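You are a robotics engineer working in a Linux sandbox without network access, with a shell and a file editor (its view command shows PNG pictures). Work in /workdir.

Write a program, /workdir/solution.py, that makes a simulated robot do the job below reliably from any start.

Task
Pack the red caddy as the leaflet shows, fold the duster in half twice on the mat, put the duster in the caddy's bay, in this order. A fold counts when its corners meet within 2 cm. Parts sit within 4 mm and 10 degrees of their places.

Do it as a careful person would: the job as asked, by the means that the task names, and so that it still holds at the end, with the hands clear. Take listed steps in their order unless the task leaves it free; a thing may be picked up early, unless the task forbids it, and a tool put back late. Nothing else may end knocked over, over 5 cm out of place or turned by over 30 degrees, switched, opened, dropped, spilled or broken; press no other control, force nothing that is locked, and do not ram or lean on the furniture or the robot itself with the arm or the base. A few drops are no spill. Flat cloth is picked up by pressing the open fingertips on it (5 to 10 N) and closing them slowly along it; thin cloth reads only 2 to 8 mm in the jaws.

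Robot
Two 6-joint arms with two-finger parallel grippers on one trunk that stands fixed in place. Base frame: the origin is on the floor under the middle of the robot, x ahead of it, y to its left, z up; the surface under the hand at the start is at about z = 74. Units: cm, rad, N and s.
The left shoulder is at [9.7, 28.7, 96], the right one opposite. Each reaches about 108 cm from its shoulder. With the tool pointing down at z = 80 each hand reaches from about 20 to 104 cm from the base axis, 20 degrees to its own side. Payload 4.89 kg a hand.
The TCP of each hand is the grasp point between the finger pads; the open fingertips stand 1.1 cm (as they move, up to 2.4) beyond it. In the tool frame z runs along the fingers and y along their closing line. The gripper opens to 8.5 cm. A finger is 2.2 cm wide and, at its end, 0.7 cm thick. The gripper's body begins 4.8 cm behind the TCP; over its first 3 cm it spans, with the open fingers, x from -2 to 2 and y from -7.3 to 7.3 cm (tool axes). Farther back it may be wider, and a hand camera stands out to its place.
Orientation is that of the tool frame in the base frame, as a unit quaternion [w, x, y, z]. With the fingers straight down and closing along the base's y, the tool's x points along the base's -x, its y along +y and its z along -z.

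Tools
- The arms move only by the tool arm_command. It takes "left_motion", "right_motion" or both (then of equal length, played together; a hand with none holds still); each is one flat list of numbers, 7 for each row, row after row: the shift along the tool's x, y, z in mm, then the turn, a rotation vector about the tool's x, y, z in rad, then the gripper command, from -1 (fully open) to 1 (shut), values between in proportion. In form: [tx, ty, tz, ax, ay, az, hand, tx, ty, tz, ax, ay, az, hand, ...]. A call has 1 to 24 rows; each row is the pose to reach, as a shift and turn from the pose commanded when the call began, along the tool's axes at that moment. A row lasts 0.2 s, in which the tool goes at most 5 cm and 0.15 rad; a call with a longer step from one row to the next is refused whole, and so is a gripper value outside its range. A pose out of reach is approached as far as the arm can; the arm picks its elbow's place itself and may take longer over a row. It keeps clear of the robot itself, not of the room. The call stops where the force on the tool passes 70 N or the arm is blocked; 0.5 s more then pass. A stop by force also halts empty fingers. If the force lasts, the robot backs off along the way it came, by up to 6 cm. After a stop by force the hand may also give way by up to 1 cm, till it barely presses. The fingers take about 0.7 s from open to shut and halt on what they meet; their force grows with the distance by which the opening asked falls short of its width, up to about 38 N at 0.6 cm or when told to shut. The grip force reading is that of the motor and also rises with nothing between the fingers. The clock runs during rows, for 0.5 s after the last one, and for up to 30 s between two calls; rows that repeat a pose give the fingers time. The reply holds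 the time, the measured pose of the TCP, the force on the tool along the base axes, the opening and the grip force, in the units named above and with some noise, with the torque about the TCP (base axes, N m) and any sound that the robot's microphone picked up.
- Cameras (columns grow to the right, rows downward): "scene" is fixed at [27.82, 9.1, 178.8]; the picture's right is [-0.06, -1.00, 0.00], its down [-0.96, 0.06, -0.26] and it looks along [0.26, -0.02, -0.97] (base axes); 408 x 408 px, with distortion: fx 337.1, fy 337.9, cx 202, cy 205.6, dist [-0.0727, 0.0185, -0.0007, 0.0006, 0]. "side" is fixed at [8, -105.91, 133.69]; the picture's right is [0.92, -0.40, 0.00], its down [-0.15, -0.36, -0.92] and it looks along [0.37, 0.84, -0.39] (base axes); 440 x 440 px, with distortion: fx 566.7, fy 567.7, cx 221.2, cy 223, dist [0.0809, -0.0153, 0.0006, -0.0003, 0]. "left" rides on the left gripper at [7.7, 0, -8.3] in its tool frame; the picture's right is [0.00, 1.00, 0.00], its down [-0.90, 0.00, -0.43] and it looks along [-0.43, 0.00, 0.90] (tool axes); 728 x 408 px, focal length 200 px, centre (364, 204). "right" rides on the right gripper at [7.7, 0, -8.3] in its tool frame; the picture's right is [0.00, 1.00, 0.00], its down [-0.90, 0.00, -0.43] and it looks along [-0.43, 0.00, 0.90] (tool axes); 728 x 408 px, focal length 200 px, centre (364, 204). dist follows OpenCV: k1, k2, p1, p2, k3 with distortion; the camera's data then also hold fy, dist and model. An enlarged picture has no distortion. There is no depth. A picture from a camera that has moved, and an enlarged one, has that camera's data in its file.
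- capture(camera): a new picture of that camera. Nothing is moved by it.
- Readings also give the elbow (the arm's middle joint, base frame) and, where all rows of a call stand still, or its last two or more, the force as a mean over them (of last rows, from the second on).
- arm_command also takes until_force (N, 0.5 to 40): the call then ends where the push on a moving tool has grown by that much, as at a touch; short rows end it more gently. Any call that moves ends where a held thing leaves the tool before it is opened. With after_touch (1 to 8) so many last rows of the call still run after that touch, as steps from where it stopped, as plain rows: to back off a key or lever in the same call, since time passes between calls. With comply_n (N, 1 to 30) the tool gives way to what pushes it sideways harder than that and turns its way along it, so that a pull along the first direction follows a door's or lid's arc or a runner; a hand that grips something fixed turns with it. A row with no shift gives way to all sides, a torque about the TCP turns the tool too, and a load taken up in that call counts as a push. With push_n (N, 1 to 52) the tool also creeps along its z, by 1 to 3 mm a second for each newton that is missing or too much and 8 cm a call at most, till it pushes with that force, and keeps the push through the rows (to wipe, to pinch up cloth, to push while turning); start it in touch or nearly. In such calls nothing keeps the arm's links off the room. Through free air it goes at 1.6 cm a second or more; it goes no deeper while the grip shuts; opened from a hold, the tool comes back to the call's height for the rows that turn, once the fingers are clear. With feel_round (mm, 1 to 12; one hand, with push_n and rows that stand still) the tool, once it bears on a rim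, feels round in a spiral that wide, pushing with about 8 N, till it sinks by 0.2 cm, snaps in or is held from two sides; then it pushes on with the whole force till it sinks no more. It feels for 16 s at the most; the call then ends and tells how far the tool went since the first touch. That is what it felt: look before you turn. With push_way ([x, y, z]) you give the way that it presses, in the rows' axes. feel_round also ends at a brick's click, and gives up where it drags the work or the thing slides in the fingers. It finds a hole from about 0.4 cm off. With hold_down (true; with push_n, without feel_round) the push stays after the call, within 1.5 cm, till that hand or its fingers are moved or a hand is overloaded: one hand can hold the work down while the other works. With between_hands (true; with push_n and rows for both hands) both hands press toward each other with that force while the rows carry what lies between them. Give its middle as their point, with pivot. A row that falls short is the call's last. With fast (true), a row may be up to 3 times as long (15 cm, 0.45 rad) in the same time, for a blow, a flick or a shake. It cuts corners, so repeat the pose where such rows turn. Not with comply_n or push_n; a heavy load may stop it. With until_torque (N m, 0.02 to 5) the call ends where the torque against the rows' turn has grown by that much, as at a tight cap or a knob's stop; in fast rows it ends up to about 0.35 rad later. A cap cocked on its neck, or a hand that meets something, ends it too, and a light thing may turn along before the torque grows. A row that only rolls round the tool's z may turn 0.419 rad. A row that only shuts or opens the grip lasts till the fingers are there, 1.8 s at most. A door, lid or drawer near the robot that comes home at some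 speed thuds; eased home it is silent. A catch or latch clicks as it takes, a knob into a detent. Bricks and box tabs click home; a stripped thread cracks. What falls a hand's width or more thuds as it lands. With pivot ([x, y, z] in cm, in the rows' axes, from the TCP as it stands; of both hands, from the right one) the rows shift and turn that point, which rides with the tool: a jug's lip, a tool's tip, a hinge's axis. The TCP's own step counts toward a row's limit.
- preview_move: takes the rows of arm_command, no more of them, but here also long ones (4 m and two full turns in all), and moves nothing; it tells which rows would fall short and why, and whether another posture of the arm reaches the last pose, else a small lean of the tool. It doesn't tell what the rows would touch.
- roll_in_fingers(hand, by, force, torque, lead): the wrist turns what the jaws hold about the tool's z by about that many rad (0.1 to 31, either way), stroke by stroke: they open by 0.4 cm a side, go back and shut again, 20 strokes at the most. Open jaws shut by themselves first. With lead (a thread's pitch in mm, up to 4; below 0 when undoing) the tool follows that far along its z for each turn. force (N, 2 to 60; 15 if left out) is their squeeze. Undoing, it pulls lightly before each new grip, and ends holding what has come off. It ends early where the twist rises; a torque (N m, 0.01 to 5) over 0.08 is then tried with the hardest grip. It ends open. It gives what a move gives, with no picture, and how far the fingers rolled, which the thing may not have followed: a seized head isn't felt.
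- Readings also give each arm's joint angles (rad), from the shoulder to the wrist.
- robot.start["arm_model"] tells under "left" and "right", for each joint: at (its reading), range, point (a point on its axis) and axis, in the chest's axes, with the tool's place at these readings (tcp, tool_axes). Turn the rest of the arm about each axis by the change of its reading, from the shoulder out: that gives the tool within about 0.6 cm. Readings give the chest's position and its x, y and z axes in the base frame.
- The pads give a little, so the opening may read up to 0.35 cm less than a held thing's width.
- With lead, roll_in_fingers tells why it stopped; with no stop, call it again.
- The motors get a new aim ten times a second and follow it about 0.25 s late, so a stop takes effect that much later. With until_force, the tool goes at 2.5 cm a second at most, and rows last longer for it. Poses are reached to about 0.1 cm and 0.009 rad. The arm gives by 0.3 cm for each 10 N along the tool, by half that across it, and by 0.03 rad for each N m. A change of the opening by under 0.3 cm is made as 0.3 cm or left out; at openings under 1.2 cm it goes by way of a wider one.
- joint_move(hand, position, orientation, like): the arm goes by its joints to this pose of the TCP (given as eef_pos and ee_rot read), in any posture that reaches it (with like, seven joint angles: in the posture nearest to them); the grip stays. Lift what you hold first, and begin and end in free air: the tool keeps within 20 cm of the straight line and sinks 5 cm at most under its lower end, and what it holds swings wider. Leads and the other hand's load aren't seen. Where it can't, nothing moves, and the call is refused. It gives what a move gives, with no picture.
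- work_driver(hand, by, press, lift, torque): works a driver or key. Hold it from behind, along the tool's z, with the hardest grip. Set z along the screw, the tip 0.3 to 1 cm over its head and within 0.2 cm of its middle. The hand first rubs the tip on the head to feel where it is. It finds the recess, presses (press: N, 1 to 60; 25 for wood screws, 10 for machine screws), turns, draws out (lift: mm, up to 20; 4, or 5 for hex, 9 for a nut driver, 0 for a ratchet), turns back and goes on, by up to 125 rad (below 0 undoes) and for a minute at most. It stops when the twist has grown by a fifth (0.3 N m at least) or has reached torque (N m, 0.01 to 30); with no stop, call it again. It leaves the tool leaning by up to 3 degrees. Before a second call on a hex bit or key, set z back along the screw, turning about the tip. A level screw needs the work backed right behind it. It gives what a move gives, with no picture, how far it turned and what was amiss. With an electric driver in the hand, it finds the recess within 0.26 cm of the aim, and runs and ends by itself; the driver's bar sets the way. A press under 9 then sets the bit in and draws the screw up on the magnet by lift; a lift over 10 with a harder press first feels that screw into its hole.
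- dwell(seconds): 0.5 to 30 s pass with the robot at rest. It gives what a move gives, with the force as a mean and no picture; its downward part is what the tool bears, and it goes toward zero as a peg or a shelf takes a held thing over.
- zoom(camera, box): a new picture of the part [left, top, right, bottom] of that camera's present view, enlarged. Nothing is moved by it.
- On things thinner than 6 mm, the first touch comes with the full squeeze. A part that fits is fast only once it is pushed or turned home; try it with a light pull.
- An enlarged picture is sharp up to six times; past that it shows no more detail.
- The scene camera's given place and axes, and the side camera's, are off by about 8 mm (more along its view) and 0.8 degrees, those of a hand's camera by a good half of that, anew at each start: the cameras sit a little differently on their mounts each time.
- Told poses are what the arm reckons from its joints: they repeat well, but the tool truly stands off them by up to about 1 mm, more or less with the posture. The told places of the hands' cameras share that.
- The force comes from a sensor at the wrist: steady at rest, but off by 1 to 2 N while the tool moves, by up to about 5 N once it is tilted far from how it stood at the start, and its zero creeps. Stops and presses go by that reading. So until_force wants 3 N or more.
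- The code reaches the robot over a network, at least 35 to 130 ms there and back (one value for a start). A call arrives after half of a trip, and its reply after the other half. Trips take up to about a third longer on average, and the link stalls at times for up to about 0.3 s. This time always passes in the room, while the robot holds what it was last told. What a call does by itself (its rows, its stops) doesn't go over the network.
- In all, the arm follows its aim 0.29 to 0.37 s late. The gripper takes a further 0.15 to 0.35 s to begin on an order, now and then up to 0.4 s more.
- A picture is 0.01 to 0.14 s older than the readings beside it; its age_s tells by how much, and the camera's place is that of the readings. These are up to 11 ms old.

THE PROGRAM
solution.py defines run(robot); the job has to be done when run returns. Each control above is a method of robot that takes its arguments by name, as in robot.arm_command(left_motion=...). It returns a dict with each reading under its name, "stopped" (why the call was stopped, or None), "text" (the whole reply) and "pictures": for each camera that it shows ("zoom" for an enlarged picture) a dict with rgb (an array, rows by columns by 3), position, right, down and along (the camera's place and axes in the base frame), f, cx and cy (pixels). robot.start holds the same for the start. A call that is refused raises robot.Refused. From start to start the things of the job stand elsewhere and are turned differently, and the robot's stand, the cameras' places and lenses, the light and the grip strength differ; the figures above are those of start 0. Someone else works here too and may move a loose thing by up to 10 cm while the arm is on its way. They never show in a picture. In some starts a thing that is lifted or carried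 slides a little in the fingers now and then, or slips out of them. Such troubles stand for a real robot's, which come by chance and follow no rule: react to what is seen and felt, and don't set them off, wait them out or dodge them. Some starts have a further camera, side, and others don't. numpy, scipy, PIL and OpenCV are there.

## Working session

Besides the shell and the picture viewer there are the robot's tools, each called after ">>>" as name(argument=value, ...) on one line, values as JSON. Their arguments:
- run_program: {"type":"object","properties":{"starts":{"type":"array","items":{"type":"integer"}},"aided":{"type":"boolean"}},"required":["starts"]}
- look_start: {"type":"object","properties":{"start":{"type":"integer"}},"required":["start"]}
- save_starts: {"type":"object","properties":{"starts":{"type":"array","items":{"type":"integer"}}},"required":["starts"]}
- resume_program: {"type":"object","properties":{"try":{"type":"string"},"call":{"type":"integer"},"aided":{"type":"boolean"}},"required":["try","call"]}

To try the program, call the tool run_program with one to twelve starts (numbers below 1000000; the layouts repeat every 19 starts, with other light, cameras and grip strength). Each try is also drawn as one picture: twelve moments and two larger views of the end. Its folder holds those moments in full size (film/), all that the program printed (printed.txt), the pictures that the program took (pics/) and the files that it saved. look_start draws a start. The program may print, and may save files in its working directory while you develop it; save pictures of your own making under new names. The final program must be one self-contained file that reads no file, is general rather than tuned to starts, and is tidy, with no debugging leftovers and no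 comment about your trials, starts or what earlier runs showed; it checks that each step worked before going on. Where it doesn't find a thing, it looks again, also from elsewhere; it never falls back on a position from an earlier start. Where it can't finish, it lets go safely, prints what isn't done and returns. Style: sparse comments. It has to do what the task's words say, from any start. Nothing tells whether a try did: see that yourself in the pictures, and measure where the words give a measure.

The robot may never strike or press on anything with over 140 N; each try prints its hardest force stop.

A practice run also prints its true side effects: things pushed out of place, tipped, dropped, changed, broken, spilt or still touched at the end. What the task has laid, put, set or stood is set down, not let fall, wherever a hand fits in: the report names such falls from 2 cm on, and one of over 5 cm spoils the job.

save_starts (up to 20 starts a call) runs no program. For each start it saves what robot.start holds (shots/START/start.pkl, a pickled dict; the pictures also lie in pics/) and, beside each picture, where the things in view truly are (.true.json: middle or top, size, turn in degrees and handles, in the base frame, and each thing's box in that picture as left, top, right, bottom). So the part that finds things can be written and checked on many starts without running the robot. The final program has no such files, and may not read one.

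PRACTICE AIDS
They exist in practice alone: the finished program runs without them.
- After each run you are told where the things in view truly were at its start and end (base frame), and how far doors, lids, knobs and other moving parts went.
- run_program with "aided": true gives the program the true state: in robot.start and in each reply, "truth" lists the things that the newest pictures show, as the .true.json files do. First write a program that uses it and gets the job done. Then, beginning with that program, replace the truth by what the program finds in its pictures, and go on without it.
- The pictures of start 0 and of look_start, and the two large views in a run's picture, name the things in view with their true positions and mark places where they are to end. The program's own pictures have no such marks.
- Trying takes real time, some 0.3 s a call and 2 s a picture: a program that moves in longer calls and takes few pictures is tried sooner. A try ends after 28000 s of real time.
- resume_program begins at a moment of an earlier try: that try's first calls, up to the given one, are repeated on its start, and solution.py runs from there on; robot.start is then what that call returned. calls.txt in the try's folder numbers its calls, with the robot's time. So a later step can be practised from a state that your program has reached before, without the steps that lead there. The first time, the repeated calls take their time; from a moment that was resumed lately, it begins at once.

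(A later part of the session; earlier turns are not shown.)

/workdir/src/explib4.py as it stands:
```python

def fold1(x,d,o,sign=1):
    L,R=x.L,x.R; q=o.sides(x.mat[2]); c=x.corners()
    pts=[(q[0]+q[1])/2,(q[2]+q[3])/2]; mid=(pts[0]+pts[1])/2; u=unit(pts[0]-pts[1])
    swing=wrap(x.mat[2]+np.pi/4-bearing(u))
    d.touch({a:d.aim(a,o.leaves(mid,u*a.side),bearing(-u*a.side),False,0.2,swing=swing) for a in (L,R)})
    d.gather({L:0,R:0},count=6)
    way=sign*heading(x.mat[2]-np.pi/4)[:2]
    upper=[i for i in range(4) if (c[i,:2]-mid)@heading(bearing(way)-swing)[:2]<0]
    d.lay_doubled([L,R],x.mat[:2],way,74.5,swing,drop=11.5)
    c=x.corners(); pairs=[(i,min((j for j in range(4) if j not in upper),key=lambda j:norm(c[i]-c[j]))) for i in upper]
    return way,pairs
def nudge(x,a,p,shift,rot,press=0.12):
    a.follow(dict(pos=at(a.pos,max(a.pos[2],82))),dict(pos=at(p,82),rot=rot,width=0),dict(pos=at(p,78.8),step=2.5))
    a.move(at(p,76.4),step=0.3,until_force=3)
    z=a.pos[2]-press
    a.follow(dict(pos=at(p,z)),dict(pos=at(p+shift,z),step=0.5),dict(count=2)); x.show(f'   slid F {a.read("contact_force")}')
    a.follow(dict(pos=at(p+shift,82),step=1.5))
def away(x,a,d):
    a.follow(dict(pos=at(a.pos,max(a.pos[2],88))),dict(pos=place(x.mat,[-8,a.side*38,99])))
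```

```bash
cd /workdir; ls; wc -l src/*.py; cat w/exp.sh; cat src/motion.py
```

```text
pics
runs
shots
solution.py
src
start0
w
  275 src/cloth.py
   29 src/exp1.py
   27 src/exp10.py
   29 src/exp11.py
   48 src/exp12.py
   17 src/exp13.py
   82 src/exp14.py
   51 src/exp2.py
   24 src/exp3.py
   38 src/exp4.py
   42 src/exp5.py
   27 src/exp6.py
   30 src/exp7.py
   61 src/exp8.py
   53 src/exp9.py
  100 src/explib.py
   32 src/explib2.py
   33 src/explib3.py
   20 src/explib4.py
   38 src/explib5.py
  210 src/motion.py
   14 src/pack0.py
  153 src/things.py
  109 src/view.py
 1542 total
cd /workdir; cat src/motion.py src/view.py src/things.py src/explib.py src/cloth.py src/explib2.py src/explib3.py src/explib4.py "$@" > solution.py; python -c "import solution"
import numpy as np
import cv2
from scipy.optimize import least_squares
from scipy.spatial.transform import Rotation

UP = np.array([0.0, 0.0, 1.0])
FULL_OPEN = 8.5
ARM_LENGTH, WRIST_OFFSET, WRIST_LINK, WRIST_TO_TCP = 81.7, 13.4, 10.0, 24.2


class Failed(Exception):
    pass


def unit(v):
    v = np.asarray(v, float)
    return v / max(np.linalg.norm(v), 1e-9)


def norm(v):
    return float(np.linalg.norm(v))


def at(xy, z):
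    return np.array([xy[0], xy[1], z], float)


def heading(angle):
    return np.array([np.cos(angle), np.sin(angle), 0.0])


def bearing(v):
    return float(np.arctan2(v[1], v[0]))


def wrap(angle, period=2 * np.pi):
    return (angle + period / 2) % period - period / 2


def turn(rotvec):
    return Rotation.from_rotvec(rotvec).as_matrix()


def rotvec(matrix):
    return Rotation.from_matrix(matrix).as_rotvec()


def tool_down(yaw, lean=0.0):
    """Tool axes with the fingers down; lean > 0 swings them away from the camera's side."""
    return turn(UP * yaw) @ turn([0, -lean, 0]) @ np.diag([-1.0, 1.0, -1.0])


def tip_length(opening):
    """How far the fingertips stand beyond the TCP."""
    return np.sqrt(5.715 ** 2 - (opening / 2 - 0.5) ** 2) - 3.28


class Arm:
    def __init__(self, rig, name):
        self.rig, self.name = rig, name
        self.width = FULL_OPEN
        self.side = 1 if name == 'left' else -1
        joints = np.array(rig.reply['arm_model'][name]['point'], float)
        self.shoulder = joints[0] + rig.reply['chest position']
        self.sync()

    def read(self, key):
        return np.array(self.rig.reply[f'{self.name}_{key}'], float)

    def measured(self):
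        w, x, y, z = self.read('ee_rot')
        return self.read('eef_pos'), Rotation.from_quat([x, y, z, w]).as_matrix()

    def sync(self):
        self.pos, self.rot = self.measured()

    @property
    def opening(self):
        return float(self.read('opening'))

    def radial(self, pos):
        """Bearing of the arm's plane when the wrist is over pos."""
        out = (pos - self.shoulder)[:2]
        return bearing(out) + self.side * np.arcsin(min(1, WRIST_OFFSET / norm(out)))

    def slack(self, pos, rot):
        """Reach to spare at this tool pose."""
        wrist = pos - WRIST_TO_TCP * rot[:, 2]
        across = heading(self.radial(wrist) + np.pi / 2)
        span = wrist - WRIST_LINK * unit(np.cross(rot[:, 2], across)) - self.shoulder
        return ARM_LENGTH - norm(span - across * (span @ across))

    def within_reach(self, pos, rot, spare=2.0):
        pos = np.array(pos, float)
        for _ in range(80):
            if self.slack(pos, rot) >= spare:
                break
            pos -= at(unit((pos - self.shoulder)[:2]), 0)
        return pos

    def roll(self, pos, rot):
        """Turn of the wrist's last joint from its middle."""
        wrist = pos - WRIST_TO_TCP * rot[:, 2]
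        link = unit(np.cross(rot[:, 2], heading(self.radial(wrist) + np.pi / 2)))
        return float(np.arctan2(link @ rot[:, 1], -link @ rot[:, 0]))

    def leaning(self, tip, rot, spare=2.0):
        """The pose that holds the shut fingertips at `tip`, leaned outward as far as the reach asks."""
        axis = heading(self.radial(tip) - np.pi / 2)
        for lean in np.arange(0, 1.2, 0.04):
            leaned = turn(axis * lean) @ rot
            pos = tip - leaned[:, 2] * tip_length(0)
            if self.slack(pos, leaned) >= spare:
                break
        return dict(pos=pos, rot=leaned)

    def hull(self, pos, rot):
        """Balls (x, y, z, radius) that cover the hand, its camera, the wrist and the forearm."""
        x, y, z = rot.T
        wrist = pos - WRIST_TO_TCP * z
        across = heading(self.radial(wrist) + np.pi / 2)
        knee = wrist - WRIST_LINK * unit(np.cross(z, across))
        cuff = knee + self.side * WRIST_OFFSET * across
        span = cuff - self.shoulder
        rise = np.sqrt(max(41 ** 2 - span @ span / 4, 0))
        elbow = self.shoulder + span * 0.52 + rise * unit(np.cross(span, across))
        rods = [(pos + 1.5 * z, pos - 4 * z, 2.0), (pos - 7 * z - 3.5 * y, pos - 7 * z + 3.5 * y, 2.7),
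                (pos - 9 * z, wrist - 2 * z, 4.4), (pos + 7.7 * x - 9.5 * z, pos + 4 * x - 13 * z, 2.7),
                (wrist, knee, 4.5), (knee, cuff, 5.5), (cuff, elbow, 5.5)]
        return np.array([[*(a + (b - a) * t), radius] for a, b, radius in rods
                         for t in np.linspace(0, 1, int(norm(b - a) / radius) + 2)])

    def rows(self, poses):
        out = []
        for pos, rot, width in poses:
            out += [*(10 * self.rot.T @ (pos - self.pos)), *rotvec(self.rot.T @ rot),
                    np.clip(1 - 2 * width / FULL_OPEN, -1, 1)]
        return [round(float(v), 5) for v in out]

    def line(self, pos=None, rot=None, width=None, step=4.5, count=None, start=None):
        p0, r0, w0 = start or (self.pos, self.rot, self.width)
        p1 = p0 if pos is None else np.asarray(pos, float)
        r1 = r0 if rot is None else rot
        w1 = w0 if width is None else width
        roll = 0.0
        if norm(rotvec(r0.T @ r1)) > 1.5:
            roll = self.roll(p1, r1) - self.roll(p0, r0)
        swing = rotvec(r0.T @ r1 @ turn(-UP * roll))
        count = max(count or 1, int(np.ceil(max(norm(p1 - p0) / step, (norm(swing) + abs(roll)) / 0.145))))
        return [(p0 + (p1 - p0) * t, r0 @ turn(swing * t) @ turn(UP * roll * t), w0 + (w1 - w0) * t)
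                for t in np.arange(1, count + 1) / count]

    def play(self, poses, **options):
        return self.rig.play({self: poses}, **options)

    def path(self, *legs):
        poses = []
        for leg in legs:
            poses += self.line(**leg, start=poses[-1] if poses else None)
        return poses

    def follow(self, *legs, **options):
        return self.play(self.path(*legs), **options)

    def move(self, pos=None, rot=None, width=None, step=4.5, count=None, hold=0, **options):
        poses = self.line(pos, rot, width, step, count)
        return self.play(poses + poses[-1:] * hold, **options)


class Rig:
    def __init__(self, robot):
        self.robot = robot
        self.reply = robot.start
        self.left, self.right = Arm(self, 'left'), Arm(self, 'right')

    def clearance(self, left, right):
        a, b = self.left.hull(*left[:2]), self.right.hull(*right[:2])
        return float((np.linalg.norm(a[:, None, :3] - b[:, :3], axis=2) - a[:, None, 3] - b[:, 3]).min())

    def in_step(self, legs):
        """Poses for several arms that pass each of their legs at the same time."""
        plans = {arm: [] for arm in legs}
        for stage in zip(*legs.values()):
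            starts = [poses[-1] if poses else None for poses in plans.values()]
            count = max(len(arm.line(**leg, start=start)) for arm, leg, start in zip(legs, stage, starts))
            for arm, leg, start in zip(legs, stage, starts):
                plans[arm] += arm.line(**{**leg, 'count': count}, start=start)
        return plans

    def together(self, legs, **options):
        return self.play(self.in_step(legs), **options)

    def play(self, plans, **options):
        length = max(map(len, plans.values()))
        plans = {arm: poses + poses[-1:] * (length - len(poses)) for arm, poses in plans.items()}
        for first in range(0, length, 24):
            chunk = {arm: poses[first:first + 24] for arm, poses in plans.items()}
            motions = {f'{arm.name}_motion': arm.rows(poses) for arm, poses in chunk.items()}
            self.reply = self.robot.arm_command(**motions, **options)
            stopped = self.reply['stopped']
            for arm, poses in chunk.items():
                arm.pos, arm.rot, arm.width = poses[-1]
                if norm(arm.read('eef_pos') - arm.pos) > 0.8 and norm(arm.read('contact_force')) < 10:
                    stopped = stopped or 'short of its aim'
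            if stopped or 'push_n' in options:
                for arm in chunk:
                    arm.sync()
            if stopped:
                return stopped
        return None
```

```bash
cd /workdir; cat src/view.py src/things.py src/pack0.py src/exp14.py
```

```text
class View:
    """A picture with its camera; `fix` is a small turn and shift in the camera's own axes."""

    def __init__(self, picture, fix=np.zeros(6)):
        self.picture, self.rgb = picture, picture['rgb']
        axes = np.array([picture['right'], picture['down'], picture['along']], float).T
        self.axes = axes @ turn(fix[:3])
        self.origin = np.array(picture['position'], float) + axes @ fix[3:]
        self.focal = np.array([picture['f'], picture.get('fy', picture['f'])])
        self.centre = np.array([picture['cx'], picture['cy']]) - 0.5
        self.dist = np.array(picture.get('dist', np.zeros(5)), float)
        self.size = np.array(self.rgb.shape[1::-1])

    def distort(self, p):
        k1, k2, p1, p2, k3 = self.dist
        x, y = p[..., 0], p[..., 1]
        r2 = np.minimum(x * x + y * y, 2.0)
        gain = 1 + r2 * (k1 + r2 * (k2 + r2 * k3))
        return np.stack([x * gain + 2 * p1 * x * y + p2 * (r2 + 2 * x * x),
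                         y * gain + p1 * (r2 + 2 * y * y) + 2 * p2 * x * y], -1)

    def project(self, points):
        local = (np.asarray(points, float) - self.origin) @ self.axes
        p = local[..., :2] / np.maximum(local[..., 2:], 1e-3)
        return (self.distort(p) if self.dist.any() else p) * self.focal + self.centre

    def rays(self, pixels):
        seen = p = (np.asarray(pixels, float) - self.centre) / self.focal
        for _ in range(5 if self.dist.any() else 0):
            p = p + seen - self.distort(p)
        return np.concatenate([p, np.ones_like(p[..., :1])], -1) @ self.axes.T

    def on_level(self, pixels, z):
        rays = self.rays(pixels)
        return self.origin + rays * ((z - self.origin[2]) / np.minimum(rays[..., 2:], -1e-3))


def crossings(field, where):
    """Sub-pixel places, within the mask `where`, at which the field passes through zero."""
    out = []
    for dx, dy in ((1, 0), (0, 1)):
        h, w = field.shape[0] - dy, field.shape[1] - dx
        a, b = field[:h, :w], field[dy:, dx:]
        ys, xs = np.nonzero((a * b < 0) & where[:h, :w])
        t = a[ys, xs] / (a[ys, xs] - b[ys, xs])
        out.append(np.c_[xs + t * dx, ys + t * dy])
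    return np.vstack(out)


def outside(points, size):
    """Signed distance from a rectangle (two sizes) or a circle (one size) about the origin."""
    if len(size) == 1:
        return np.linalg.norm(points, axis=-1) - size[0] / 2
    q = np.abs(points) - np.array(size) / 2
    return np.linalg.norm(np.maximum(q, 0), axis=-1) + np.minimum(q.max(-1), 0)


class Camera:
    def __init__(self, rig, name, arm=None):
        self.rig, self.name, self.arm = rig, name, arm
        self.first = rig.robot.start['pictures'].get(name) or rig.robot.capture(camera=name)['pictures'][name]
        self.fix = np.zeros(6)
        if arm:
            pos, rot = arm.measured()
            self.mount = {key: rot.T @ self.first[key] for key in ('right', 'down', 'along')}
            self.offset = rot.T @ (self.first['position'] - pos)

    def present(self):
        picture = dict(self.first)
        if self.arm:
            pos, rot = self.arm.measured()
            picture.update({key: rot @ axis for key, axis in self.mount.items()}, position=pos + rot @ self.offset)
        return View(picture, self.fix)

    def whole(self):
        return View(self.rig.robot.capture(camera=self.name)['pictures'][self.name], self.fix)

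    def close_up(self, points):
        """An enlarged picture that holds these points."""
        view = self.present()
        pixels = np.clip(view.project(points), 0, view.size)
        low, high = pixels.min(0), pixels.max(0)
        share = max(((high - low) / view.size).max(), 1 / 6)
        if share > 0.9:
            return self.whole()
        half = view.size * share / 2
        middle = np.clip((low + high) / 2, half, view.size - half)
        box = [int(round(v)) for v in (*(middle - half), *(middle + half))]
        return View(self.rig.robot.zoom(camera=self.name, box=box)['pictures']['zoom'], self.fix)


def place(pose, points):
    """From the flat frame (x, y, yaw) of a thing to the base frame."""
    points = np.array(points, float)
    c, s = np.cos(pose[2]), np.sin(pose[2])
    points[..., :2] = points[..., :2] @ np.array([[c, s], [-s, c]]) + pose[:2]
    return points


def local(pose, points):
    c, s = np.cos(pose[2]), np.sin(pose[2])
    return (np.asarray(points, float)[..., :2] - pose[:2]) @ np.array([[c, -s], [s, c]])


def block(centre, half, low, high):
    return np.array([[centre[0] + a * half[0], centre[1] + b * half[1], z]
                     for a in (-1, 1) for b in (-1, 1) for z in (low, high)], float)


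# Heights over the table and places in the caddy's frame: x toward its far end, y to its left.
MAT_TOP, POCKET_FLOOR, FOAM_TOP, RIM_TOP, BAY_FLOOR = 0.5, 1.4, 2.35, 2.6, 0.3
MAT_SIZE, CADDY_SIZE, BAY_SIZE, BAY_PLACE = (33.0, 36.0), (36.0, 20.0), (18.0, 19.2), (-8.6, 0.0)
TABLE = 74.0


class Part:
    def __init__(self, name, size, height, pocket, grip_height, closing):
        self.name, self.size, self.height, self.pocket = name, size, height, np.array(pocket)
        self.pocket_size = tuple(s + 0.22 for s in size)
        self.grip_height, self.closing = grip_height, closing
        self.width = size[0] if len(size) == 1 else size[closing]


PARTS = [
    Part('bulb carton', (3.6, 3.6), 5.6, (14.59, -6.22), 3.0, 1),
    Part('brake fluid bottle', (2.8, 4.4), 7.8, (14.55, 0.0), 3.4, 1),
    Part('chain lube can', (3.5,), 9.8, (14.51, 6.21), 5.0, 1),
    Part('tape roll', (4.2,), 1.9, (8.57, -6.26), 0.75, 1),
    Part('fuse carton', (4.0, 2.6), 2.2, (8.54, -0.25), 0.85, 1),
    Part('patch tin', (5.0,), 2.4, (8.51, 6.06), 0.9, 1),
    Part('box spanner', (2.3, 7.6), 2.0, (2.95, -4.9), 0.65, 0),
    Part('spark plug carton', (2.2, 8.0), 2.2, (2.9, 4.62), 0.85, 0),
]


def pocket_edges(view, caddy, parts):
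    """Pixels on the outlines of the white pocket floors."""
    grey = view.rgb.min(2).astype(float)
    grid = np.stack(np.meshgrid(np.arange(view.size[0]), np.arange(view.size[1])), -1)
    flat = local(caddy, view.on_level(grid, TABLE + (POCKET_FLOOR + FOAM_TOP) / 2))
    found = []
    for part in parts:
        away = outside(flat - part.pocket, part.pocket_size)
        core, near = away < -0.6, away < 0.9
        if core.sum() < 12:
            continue
        white, black = np.percentile(grey[core], 60), np.percentile(grey[near], 15)
        if white < black + 50:
            continue
        count, labels = cv2.connectedComponents((grey > 0.45 * (white + black)).astype(np.uint8))
        votes = np.bincount(labels[core], minlength=count)
        votes[0] = 0
        blob = cv2.dilate((labels == votes.argmax()).astype(np.uint8), np.ones((3, 3), np.uint8)) > 0
        pixels = crossings(grey - 0.45 * (white + black), blob & (away < 2.0))
        if len(pixels) > 12:
            found.append((part, pixels[::max(1, len(pixels) // 70)]))
    return found


def pocket_misfit(view, caddy, edges):
    return np.concatenate([
        np.maximum(*[outside(local(caddy, view.on_level(pixels, TABLE + z)) - part.pocket, part.pocket_size)
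                     for z in (POCKET_FLOOR, FOAM_TOP)]) for part, pixels in edges])


FIX_SPREAD = np.array([0.01, 0.01, 0.01, 0.5, 0.5, 1.0])


def calibrate_on_pockets(pictures, caddy):
    state = np.r_[caddy, np.zeros(6)]
    for scale in (0.3, 0.04):
        edges = [pocket_edges(View(p, state[3:]), state[:3], PARTS) for p in pictures]

        def misfit(x):
            return np.concatenate([pocket_misfit(View(p, x[3:]), x[:3], e) for p, e in zip(pictures, edges) if e]
                                  + [0.03 * x[3:] / FIX_SPREAD])
        result = least_squares(misfit, state, loss='soft_l1', f_scale=scale)
        state = result.x
    return state[:3], state[3:], np.percentile(np.abs(result.fun), 75)


def fit_caddy(view, caddy, parts):
    for scale in (0.3, 0.04):
        edges = pocket_edges(view, caddy, parts)
        if not edges:
            return None
        result = least_squares(lambda x: pocket_misfit(view, x, edges), caddy, loss='soft_l1', f_scale=scale)
        caddy = result.x
    return caddy, np.percentile(np.abs(result.fun), 75)


def sample(image, pixels):
    pixels = np.asarray(pixels, np.float32)
    flat = pixels.reshape(-1, pixels.shape[-2], 2)
    values = cv2.remap(image, flat[..., 0], flat[..., 1], cv2.INTER_LINEAR, borderMode=cv2.BORDER_REPLICATE)
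    return values.reshape(pixels.shape[:-1] + image.shape[2:])


def in_picture(view, pixels, margin=2):
    return ((pixels > margin) & (pixels < view.size - 1 - margin)).all(-1)


def blueness(rgb):
    rgb = rgb.astype(np.float32) + 8
    return (rgb[..., 2] - rgb[..., 0]) / (rgb[..., 2] + rgb[..., 0])


def mat_edges(view, mat, search):
    """Per side of the mat: its outward normal, the height of the edge seen, and pixels on that edge."""
    blue = cv2.GaussianBlur(blueness(view.rgb), (0, 0), 0.8)
    pitch = 0.45 * norm(view.origin - at(mat, TABLE)) / view.focal[0]
    steps = np.arange(-search - 17 * pitch, search + 17 * pitch, pitch)
    found = []
    for axis, sign in ((0, 1), (0, -1), (1, 1), (1, -1)):
        out = np.eye(2)[axis] * sign
        z = TABLE + (0 if local(mat, view.origin) @ out > MAT_SIZE[axis] / 2 else MAT_TOP)
        lines = np.zeros((40, len(steps), 3)) + [0, 0, z]
        lines[..., axis] = sign * (MAT_SIZE[axis] / 2 + steps)
        lines[..., 1 - axis] = np.linspace(-0.46, 0.46, 40)[:, None] * MAT_SIZE[1 - axis]
        pixels = view.project(place(mat, lines))
        profile = sample(blue, pixels)
        rise = np.where(in_picture(view, pixels[:, 8:]) & in_picture(view, pixels[:, :-8]) & (profile[:, :-8] > -0.08),
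                        profile[:, 8:] - profile[:, :-8], 0)[:, 12:-12]
        points = []
        for row, k in enumerate(rise.argmax(1) + 16):
            inner, outer = profile[row, k - 10:k - 5].mean(), profile[row, k + 6:k + 11].mean()
            if 0.06 < outer - inner < 0.3 and inner > -0.08 and rise[row].max() > 0.04:
                share = np.clip((outer - profile[row, k - 5:k + 6]) / (outer - inner), 0, 1).sum()
                points.append([np.interp(k - 5.5 + share, np.arange(len(steps)), pixels[row, :, i]) for i in (0, 1)])
        if len(points) > 5:
            found.append((out, z, np.array(points)))
    return found


def mat_misfit(view, mat, edges):
    return np.concatenate([local(mat, view.on_level(pixels, z)) @ out - np.abs(out) @ MAT_SIZE / 2
                           for out, z, pixels in edges])


def fit_mat(view, mat):
    for search in (3.0, 1.0, 0.4):
        edges = mat_edges(view, mat, search)
        if len(edges) < 3:
            return None
        mat = least_squares(lambda x: mat_misfit(view, x, edges), mat, loss='cauchy', f_scale=search / 6).x
    return mat


def calibrate_on_mat(pictures, mat):
    fix = np.zeros(6)
    for search in (3.5, 1.2, 0.4):
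        edges = [mat_edges(View(p, fix), mat, search) for p in pictures]
        if sum(map(len, edges)) < 3:
            return None

        def misfit(x):
            return np.concatenate([mat_misfit(View(p, x), mat, e) for p, e in zip(pictures, edges) if e]
                                  + [0.07 * x / FIX_SPREAD])
        fix = least_squares(misfit, fix, loss='cauchy', f_scale=search / 4).x
    return fix

def hand_points(width):
    """Points on the fingers, body and camera, in the tool's frame."""
    half, tip = width / 2, tip_length(width)
    layers = [(z, 1.1, half + 0.1, half + 0.75) for z in (tip, tip - 1.2, -1.0)]
    layers += [(-2.4, 1.6, half, half + 1.8), (-3.6, 2, half, half + 2.8), (-4.8, 2, 0, 4.5 + width / 3), (-7.8, 3.8, 0, 4.5 + width / 3)]
    points = [(x, side * y, z) for z, thick, inner, outer in layers for side in (-1, 1) for x in (-thick, 0, thick)
              for y in np.linspace(inner, outer, int(outer - inner) + 2)]
    points += [(x, y, z) for x, z in ((4.5, -10), (5.6, -7.2), (7.7, -7.4), (9.9, -8.6)) for y in (-2.4, -0.8, 0.8, 2.4)]
    return np.array(points + [(*(4.6 * heading(a)[:2]), z) for a in np.arange(0, 6.2, 0.4) for z in (-10, -16, -22)])


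def room_left(points, obstacles):
    return min(float(np.maximum(outside(local(pose, points), size), points[..., 2] - top).min()) for pose, size, top in obstacles)

import pickle
def run(robot):
    rig=Rig(robot); a=rig.right; cam=Camera(rig,'right',a); scene=Camera(rig,'scene')
    state={}; records=[]
    def truth():
        for t in rig.reply['truth']:
            if 'centre' in t and t['name']!='duster': state[t['name']]=t
            if t['name']=='duster': state['duster']=dict(t,yaw=0,tilt=0)
        return state
    def pose(name): t=truth()[name]; return np.r_[t['centre'][:2],np.radians(t['yaw']+90)]
    last={}
    def note(tag,part=None):
        T=truth(); moved=[(n,t['centre'],t['yaw'],t['tilt']) for n,t in T.items() if n in last and norm(np.array(t['centre'])-last[n])>0.25 and (part is None or n!=part.name)]
        last.update({n:np.array(t['centre']) for n,t in T.items()})
        p,r=a.measured(); t=T[part.name] if part else None
        log(tag,rig.reply['clock'],(rig.reply['stopped'] or '')[:70],'w',a.opening,*([(r.T@(t['centre']-p)).round(2).tolist(),t['centre'],t['yaw'],t['tilt']] if part else []),'MOVED' if moved else '',*moved)
    def shot(tag,part,points,camera=cam):
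        v=camera.close_up(points) if points is not None else camera.whole()
        records.append((tag,part and part.name,dict(truth()),a.measured(),a.opening,cam.fix.copy())); pickle.dump(records,open('records.pkl','wb')); return v
    rig.together({b:[dict(pos=at(b.pos,106)),dict(pos=[34,b.side*62,106],rot=tool_down(0))] for b in (rig.left,a)}); note('park')
    shot('scene',None,None,scene)
    caddy=pose('breakdown caddy'); mat=pose('rubber mat')
    shot('scenemat',None,place(mat,block((0,0),(24,28),74,76)),scene)
    foam=lambda: place(caddy,block((9,0),(10,10.5),75,77))
    pics=[]
    for yaw in (1.4,-1.4,0):
        R=tool_down(caddy[2]+yaw)
        a.move(a.within_reach(place(caddy,[9,0,91])-3*heading(caddy[2]+yaw),R),R,hold=1)
        pics.append(shot('calib',None,foam()).picture)
    caddy,cam.fix,q=calibrate_on_pockets(pics,caddy); log('caddy',caddy,pose('breakdown caddy'),cam.fix,q)
    a.move(place(mat,[0,0,98]),tool_down(mat[2]),hold=1); shot('survey',None,None)
    def obstacles(part):
        out=[(pose('breakdown caddy'),CADDY_SIZE,76.6),(np.r_[place(mat,[33,-5]),mat[2]],(20,60),100)]
        for p in PARTS:
            t=truth()[p.name]
            if p is not part: out.append((pose(p.name),p.size if t['tilt']<20 else (p.height,),t['foot_top_z'][1]))
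        return out
    for part in PARTS:
      log('==',part.name)
      for attempt in range(4):
        dy=0 if part.closing==1 else -np.pi/2; wide=min(8.5,part.width+3); reach=tip_length(part.width)
        for look in range(3):
            t=truth()[part.name]; c=np.array(t['centre']); foot=t['foot_top_z'][0]
            yaw=pose(part.name)[2] if len(part.size)==2 else mat[2]; R=tool_down(mat[2]+wrap(yaw-mat[2],np.pi)+dy)
            hover=at(c,t['foot_top_z'][1]+4)
            a.follow(dict(pos=at(a.pos,max(a.pos[2],90))),dict(pos=at(c,90),rot=R,width=wide),dict(pos=hover),dict(count=1)); note('hover',part)
            shot('hover',part,block(c,(6,6),foot,foot+part.height)); note('looked',part)
            if norm(np.array(truth()[part.name]['centre'])-c)<0.5: break
            shot('lost',part,None)
        if t['tilt']>10:
            shot('lying',part,None); break
        zg=foot+part.grip_height+reach
        a.move(at(c,zg),step=1.0,until_force=5); note('down',part)
        shot('down',part,block(c,(6,6),foot,foot+part.height))
        if rig.reply['stopped'] or norm(np.array(truth()[part.name]['centre'])-c)>0.5: continue
        a.move(width=0); note('shut',part)
        goal=place(caddy,[*part.pocket,0]); R2=tool_down(caddy[2]+dy); obs=obstacles(part)
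        cloud=np.vstack([hand_points(part.width),block((0,0),(2.5,2.5) if part.width>3.7 or part.height>3 else (4,1.4),reach+part.grip_height,reach+part.grip_height-part.height)])
        def route(z,off):
            d=heading(mat[2]); return [at(c,z),at(c,z)-off*d,at(goal,z)-off*d,at(goal,z)]
        def free(way):
            ps=np.vstack([np.linspace(p,q,int(norm(p-q))+2) for p,q in zip(way,way[1:])])
            return room_left(ps[:,None]+cloud@R2.T,obs)
        way=next((w for w in (route(77.6+reach+part.grip_height+h,off) for h in (0,1.5,3,6,9) for off in (0,2,4,6,8)) if free(w)>0.5),route(92,0))
        log('route',(way[1]-c).round(1))
        stop=a.move(way[0],step=1.5,hold=1); note('lifted',part); shot('lifted',part,a.pos+block((0,0),(4.5,4.5),-5,4))
        if not stop:
            stop=a.follow(dict(pos=way[1],step=2.2),dict(pos=way[2],rot=R2,step=2.2),dict(pos=way[3],step=2.2),dict(count=1)); note('carried',part)
            shot('carried',part,a.pos+block((0,0),(4.5,4.5),-5,4)); shot('foam',part,foam())
        if stop or abs(a.opening-part.width)>0.45:
            a.move(width=wide,hold=2); note('opened',part); shot('dropped',part,None); continue
        p,r=a.measured(); off=np.array(truth()[part.name]['centre'])-p; zs=75.4+part.height/2-off[2]
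        a.move(at(goal,zs+1.45),step=1.5,hold=1); note('above',part)
        a.move(at(goal,zs-0.3),step=0.25,until_force=4); note(f'touch {a.pos[2]-zs:.2f}',part)
        if a.pos[2]-zs>0.6:
            a.move(count=3,push_n=8,feel_round=4); note(f'felt {a.pos[2]-zs:.2f}',part)
        a.move(width=part.width+0.9); a.move(at(a.pos,max(a.pos[2]+6,75.4+part.height+5)),hold=1); note('left',part)
        shot('left',part,foam())
        t=truth()[part.name]
        if abs(t['centre'][2]-75.4-part.height/2)<0.2 and norm(t['centre'][:2]-goal[:2])<0.5: break
    a.follow(dict(pos=at(a.pos,92)),dict(pos=a.within_reach(place(caddy,[9,0,93]),tool_down(caddy[2])),rot=tool_down(caddy[2]),width=8.5),dict(count=1)); shot('end',None,foam()); note('end')
```

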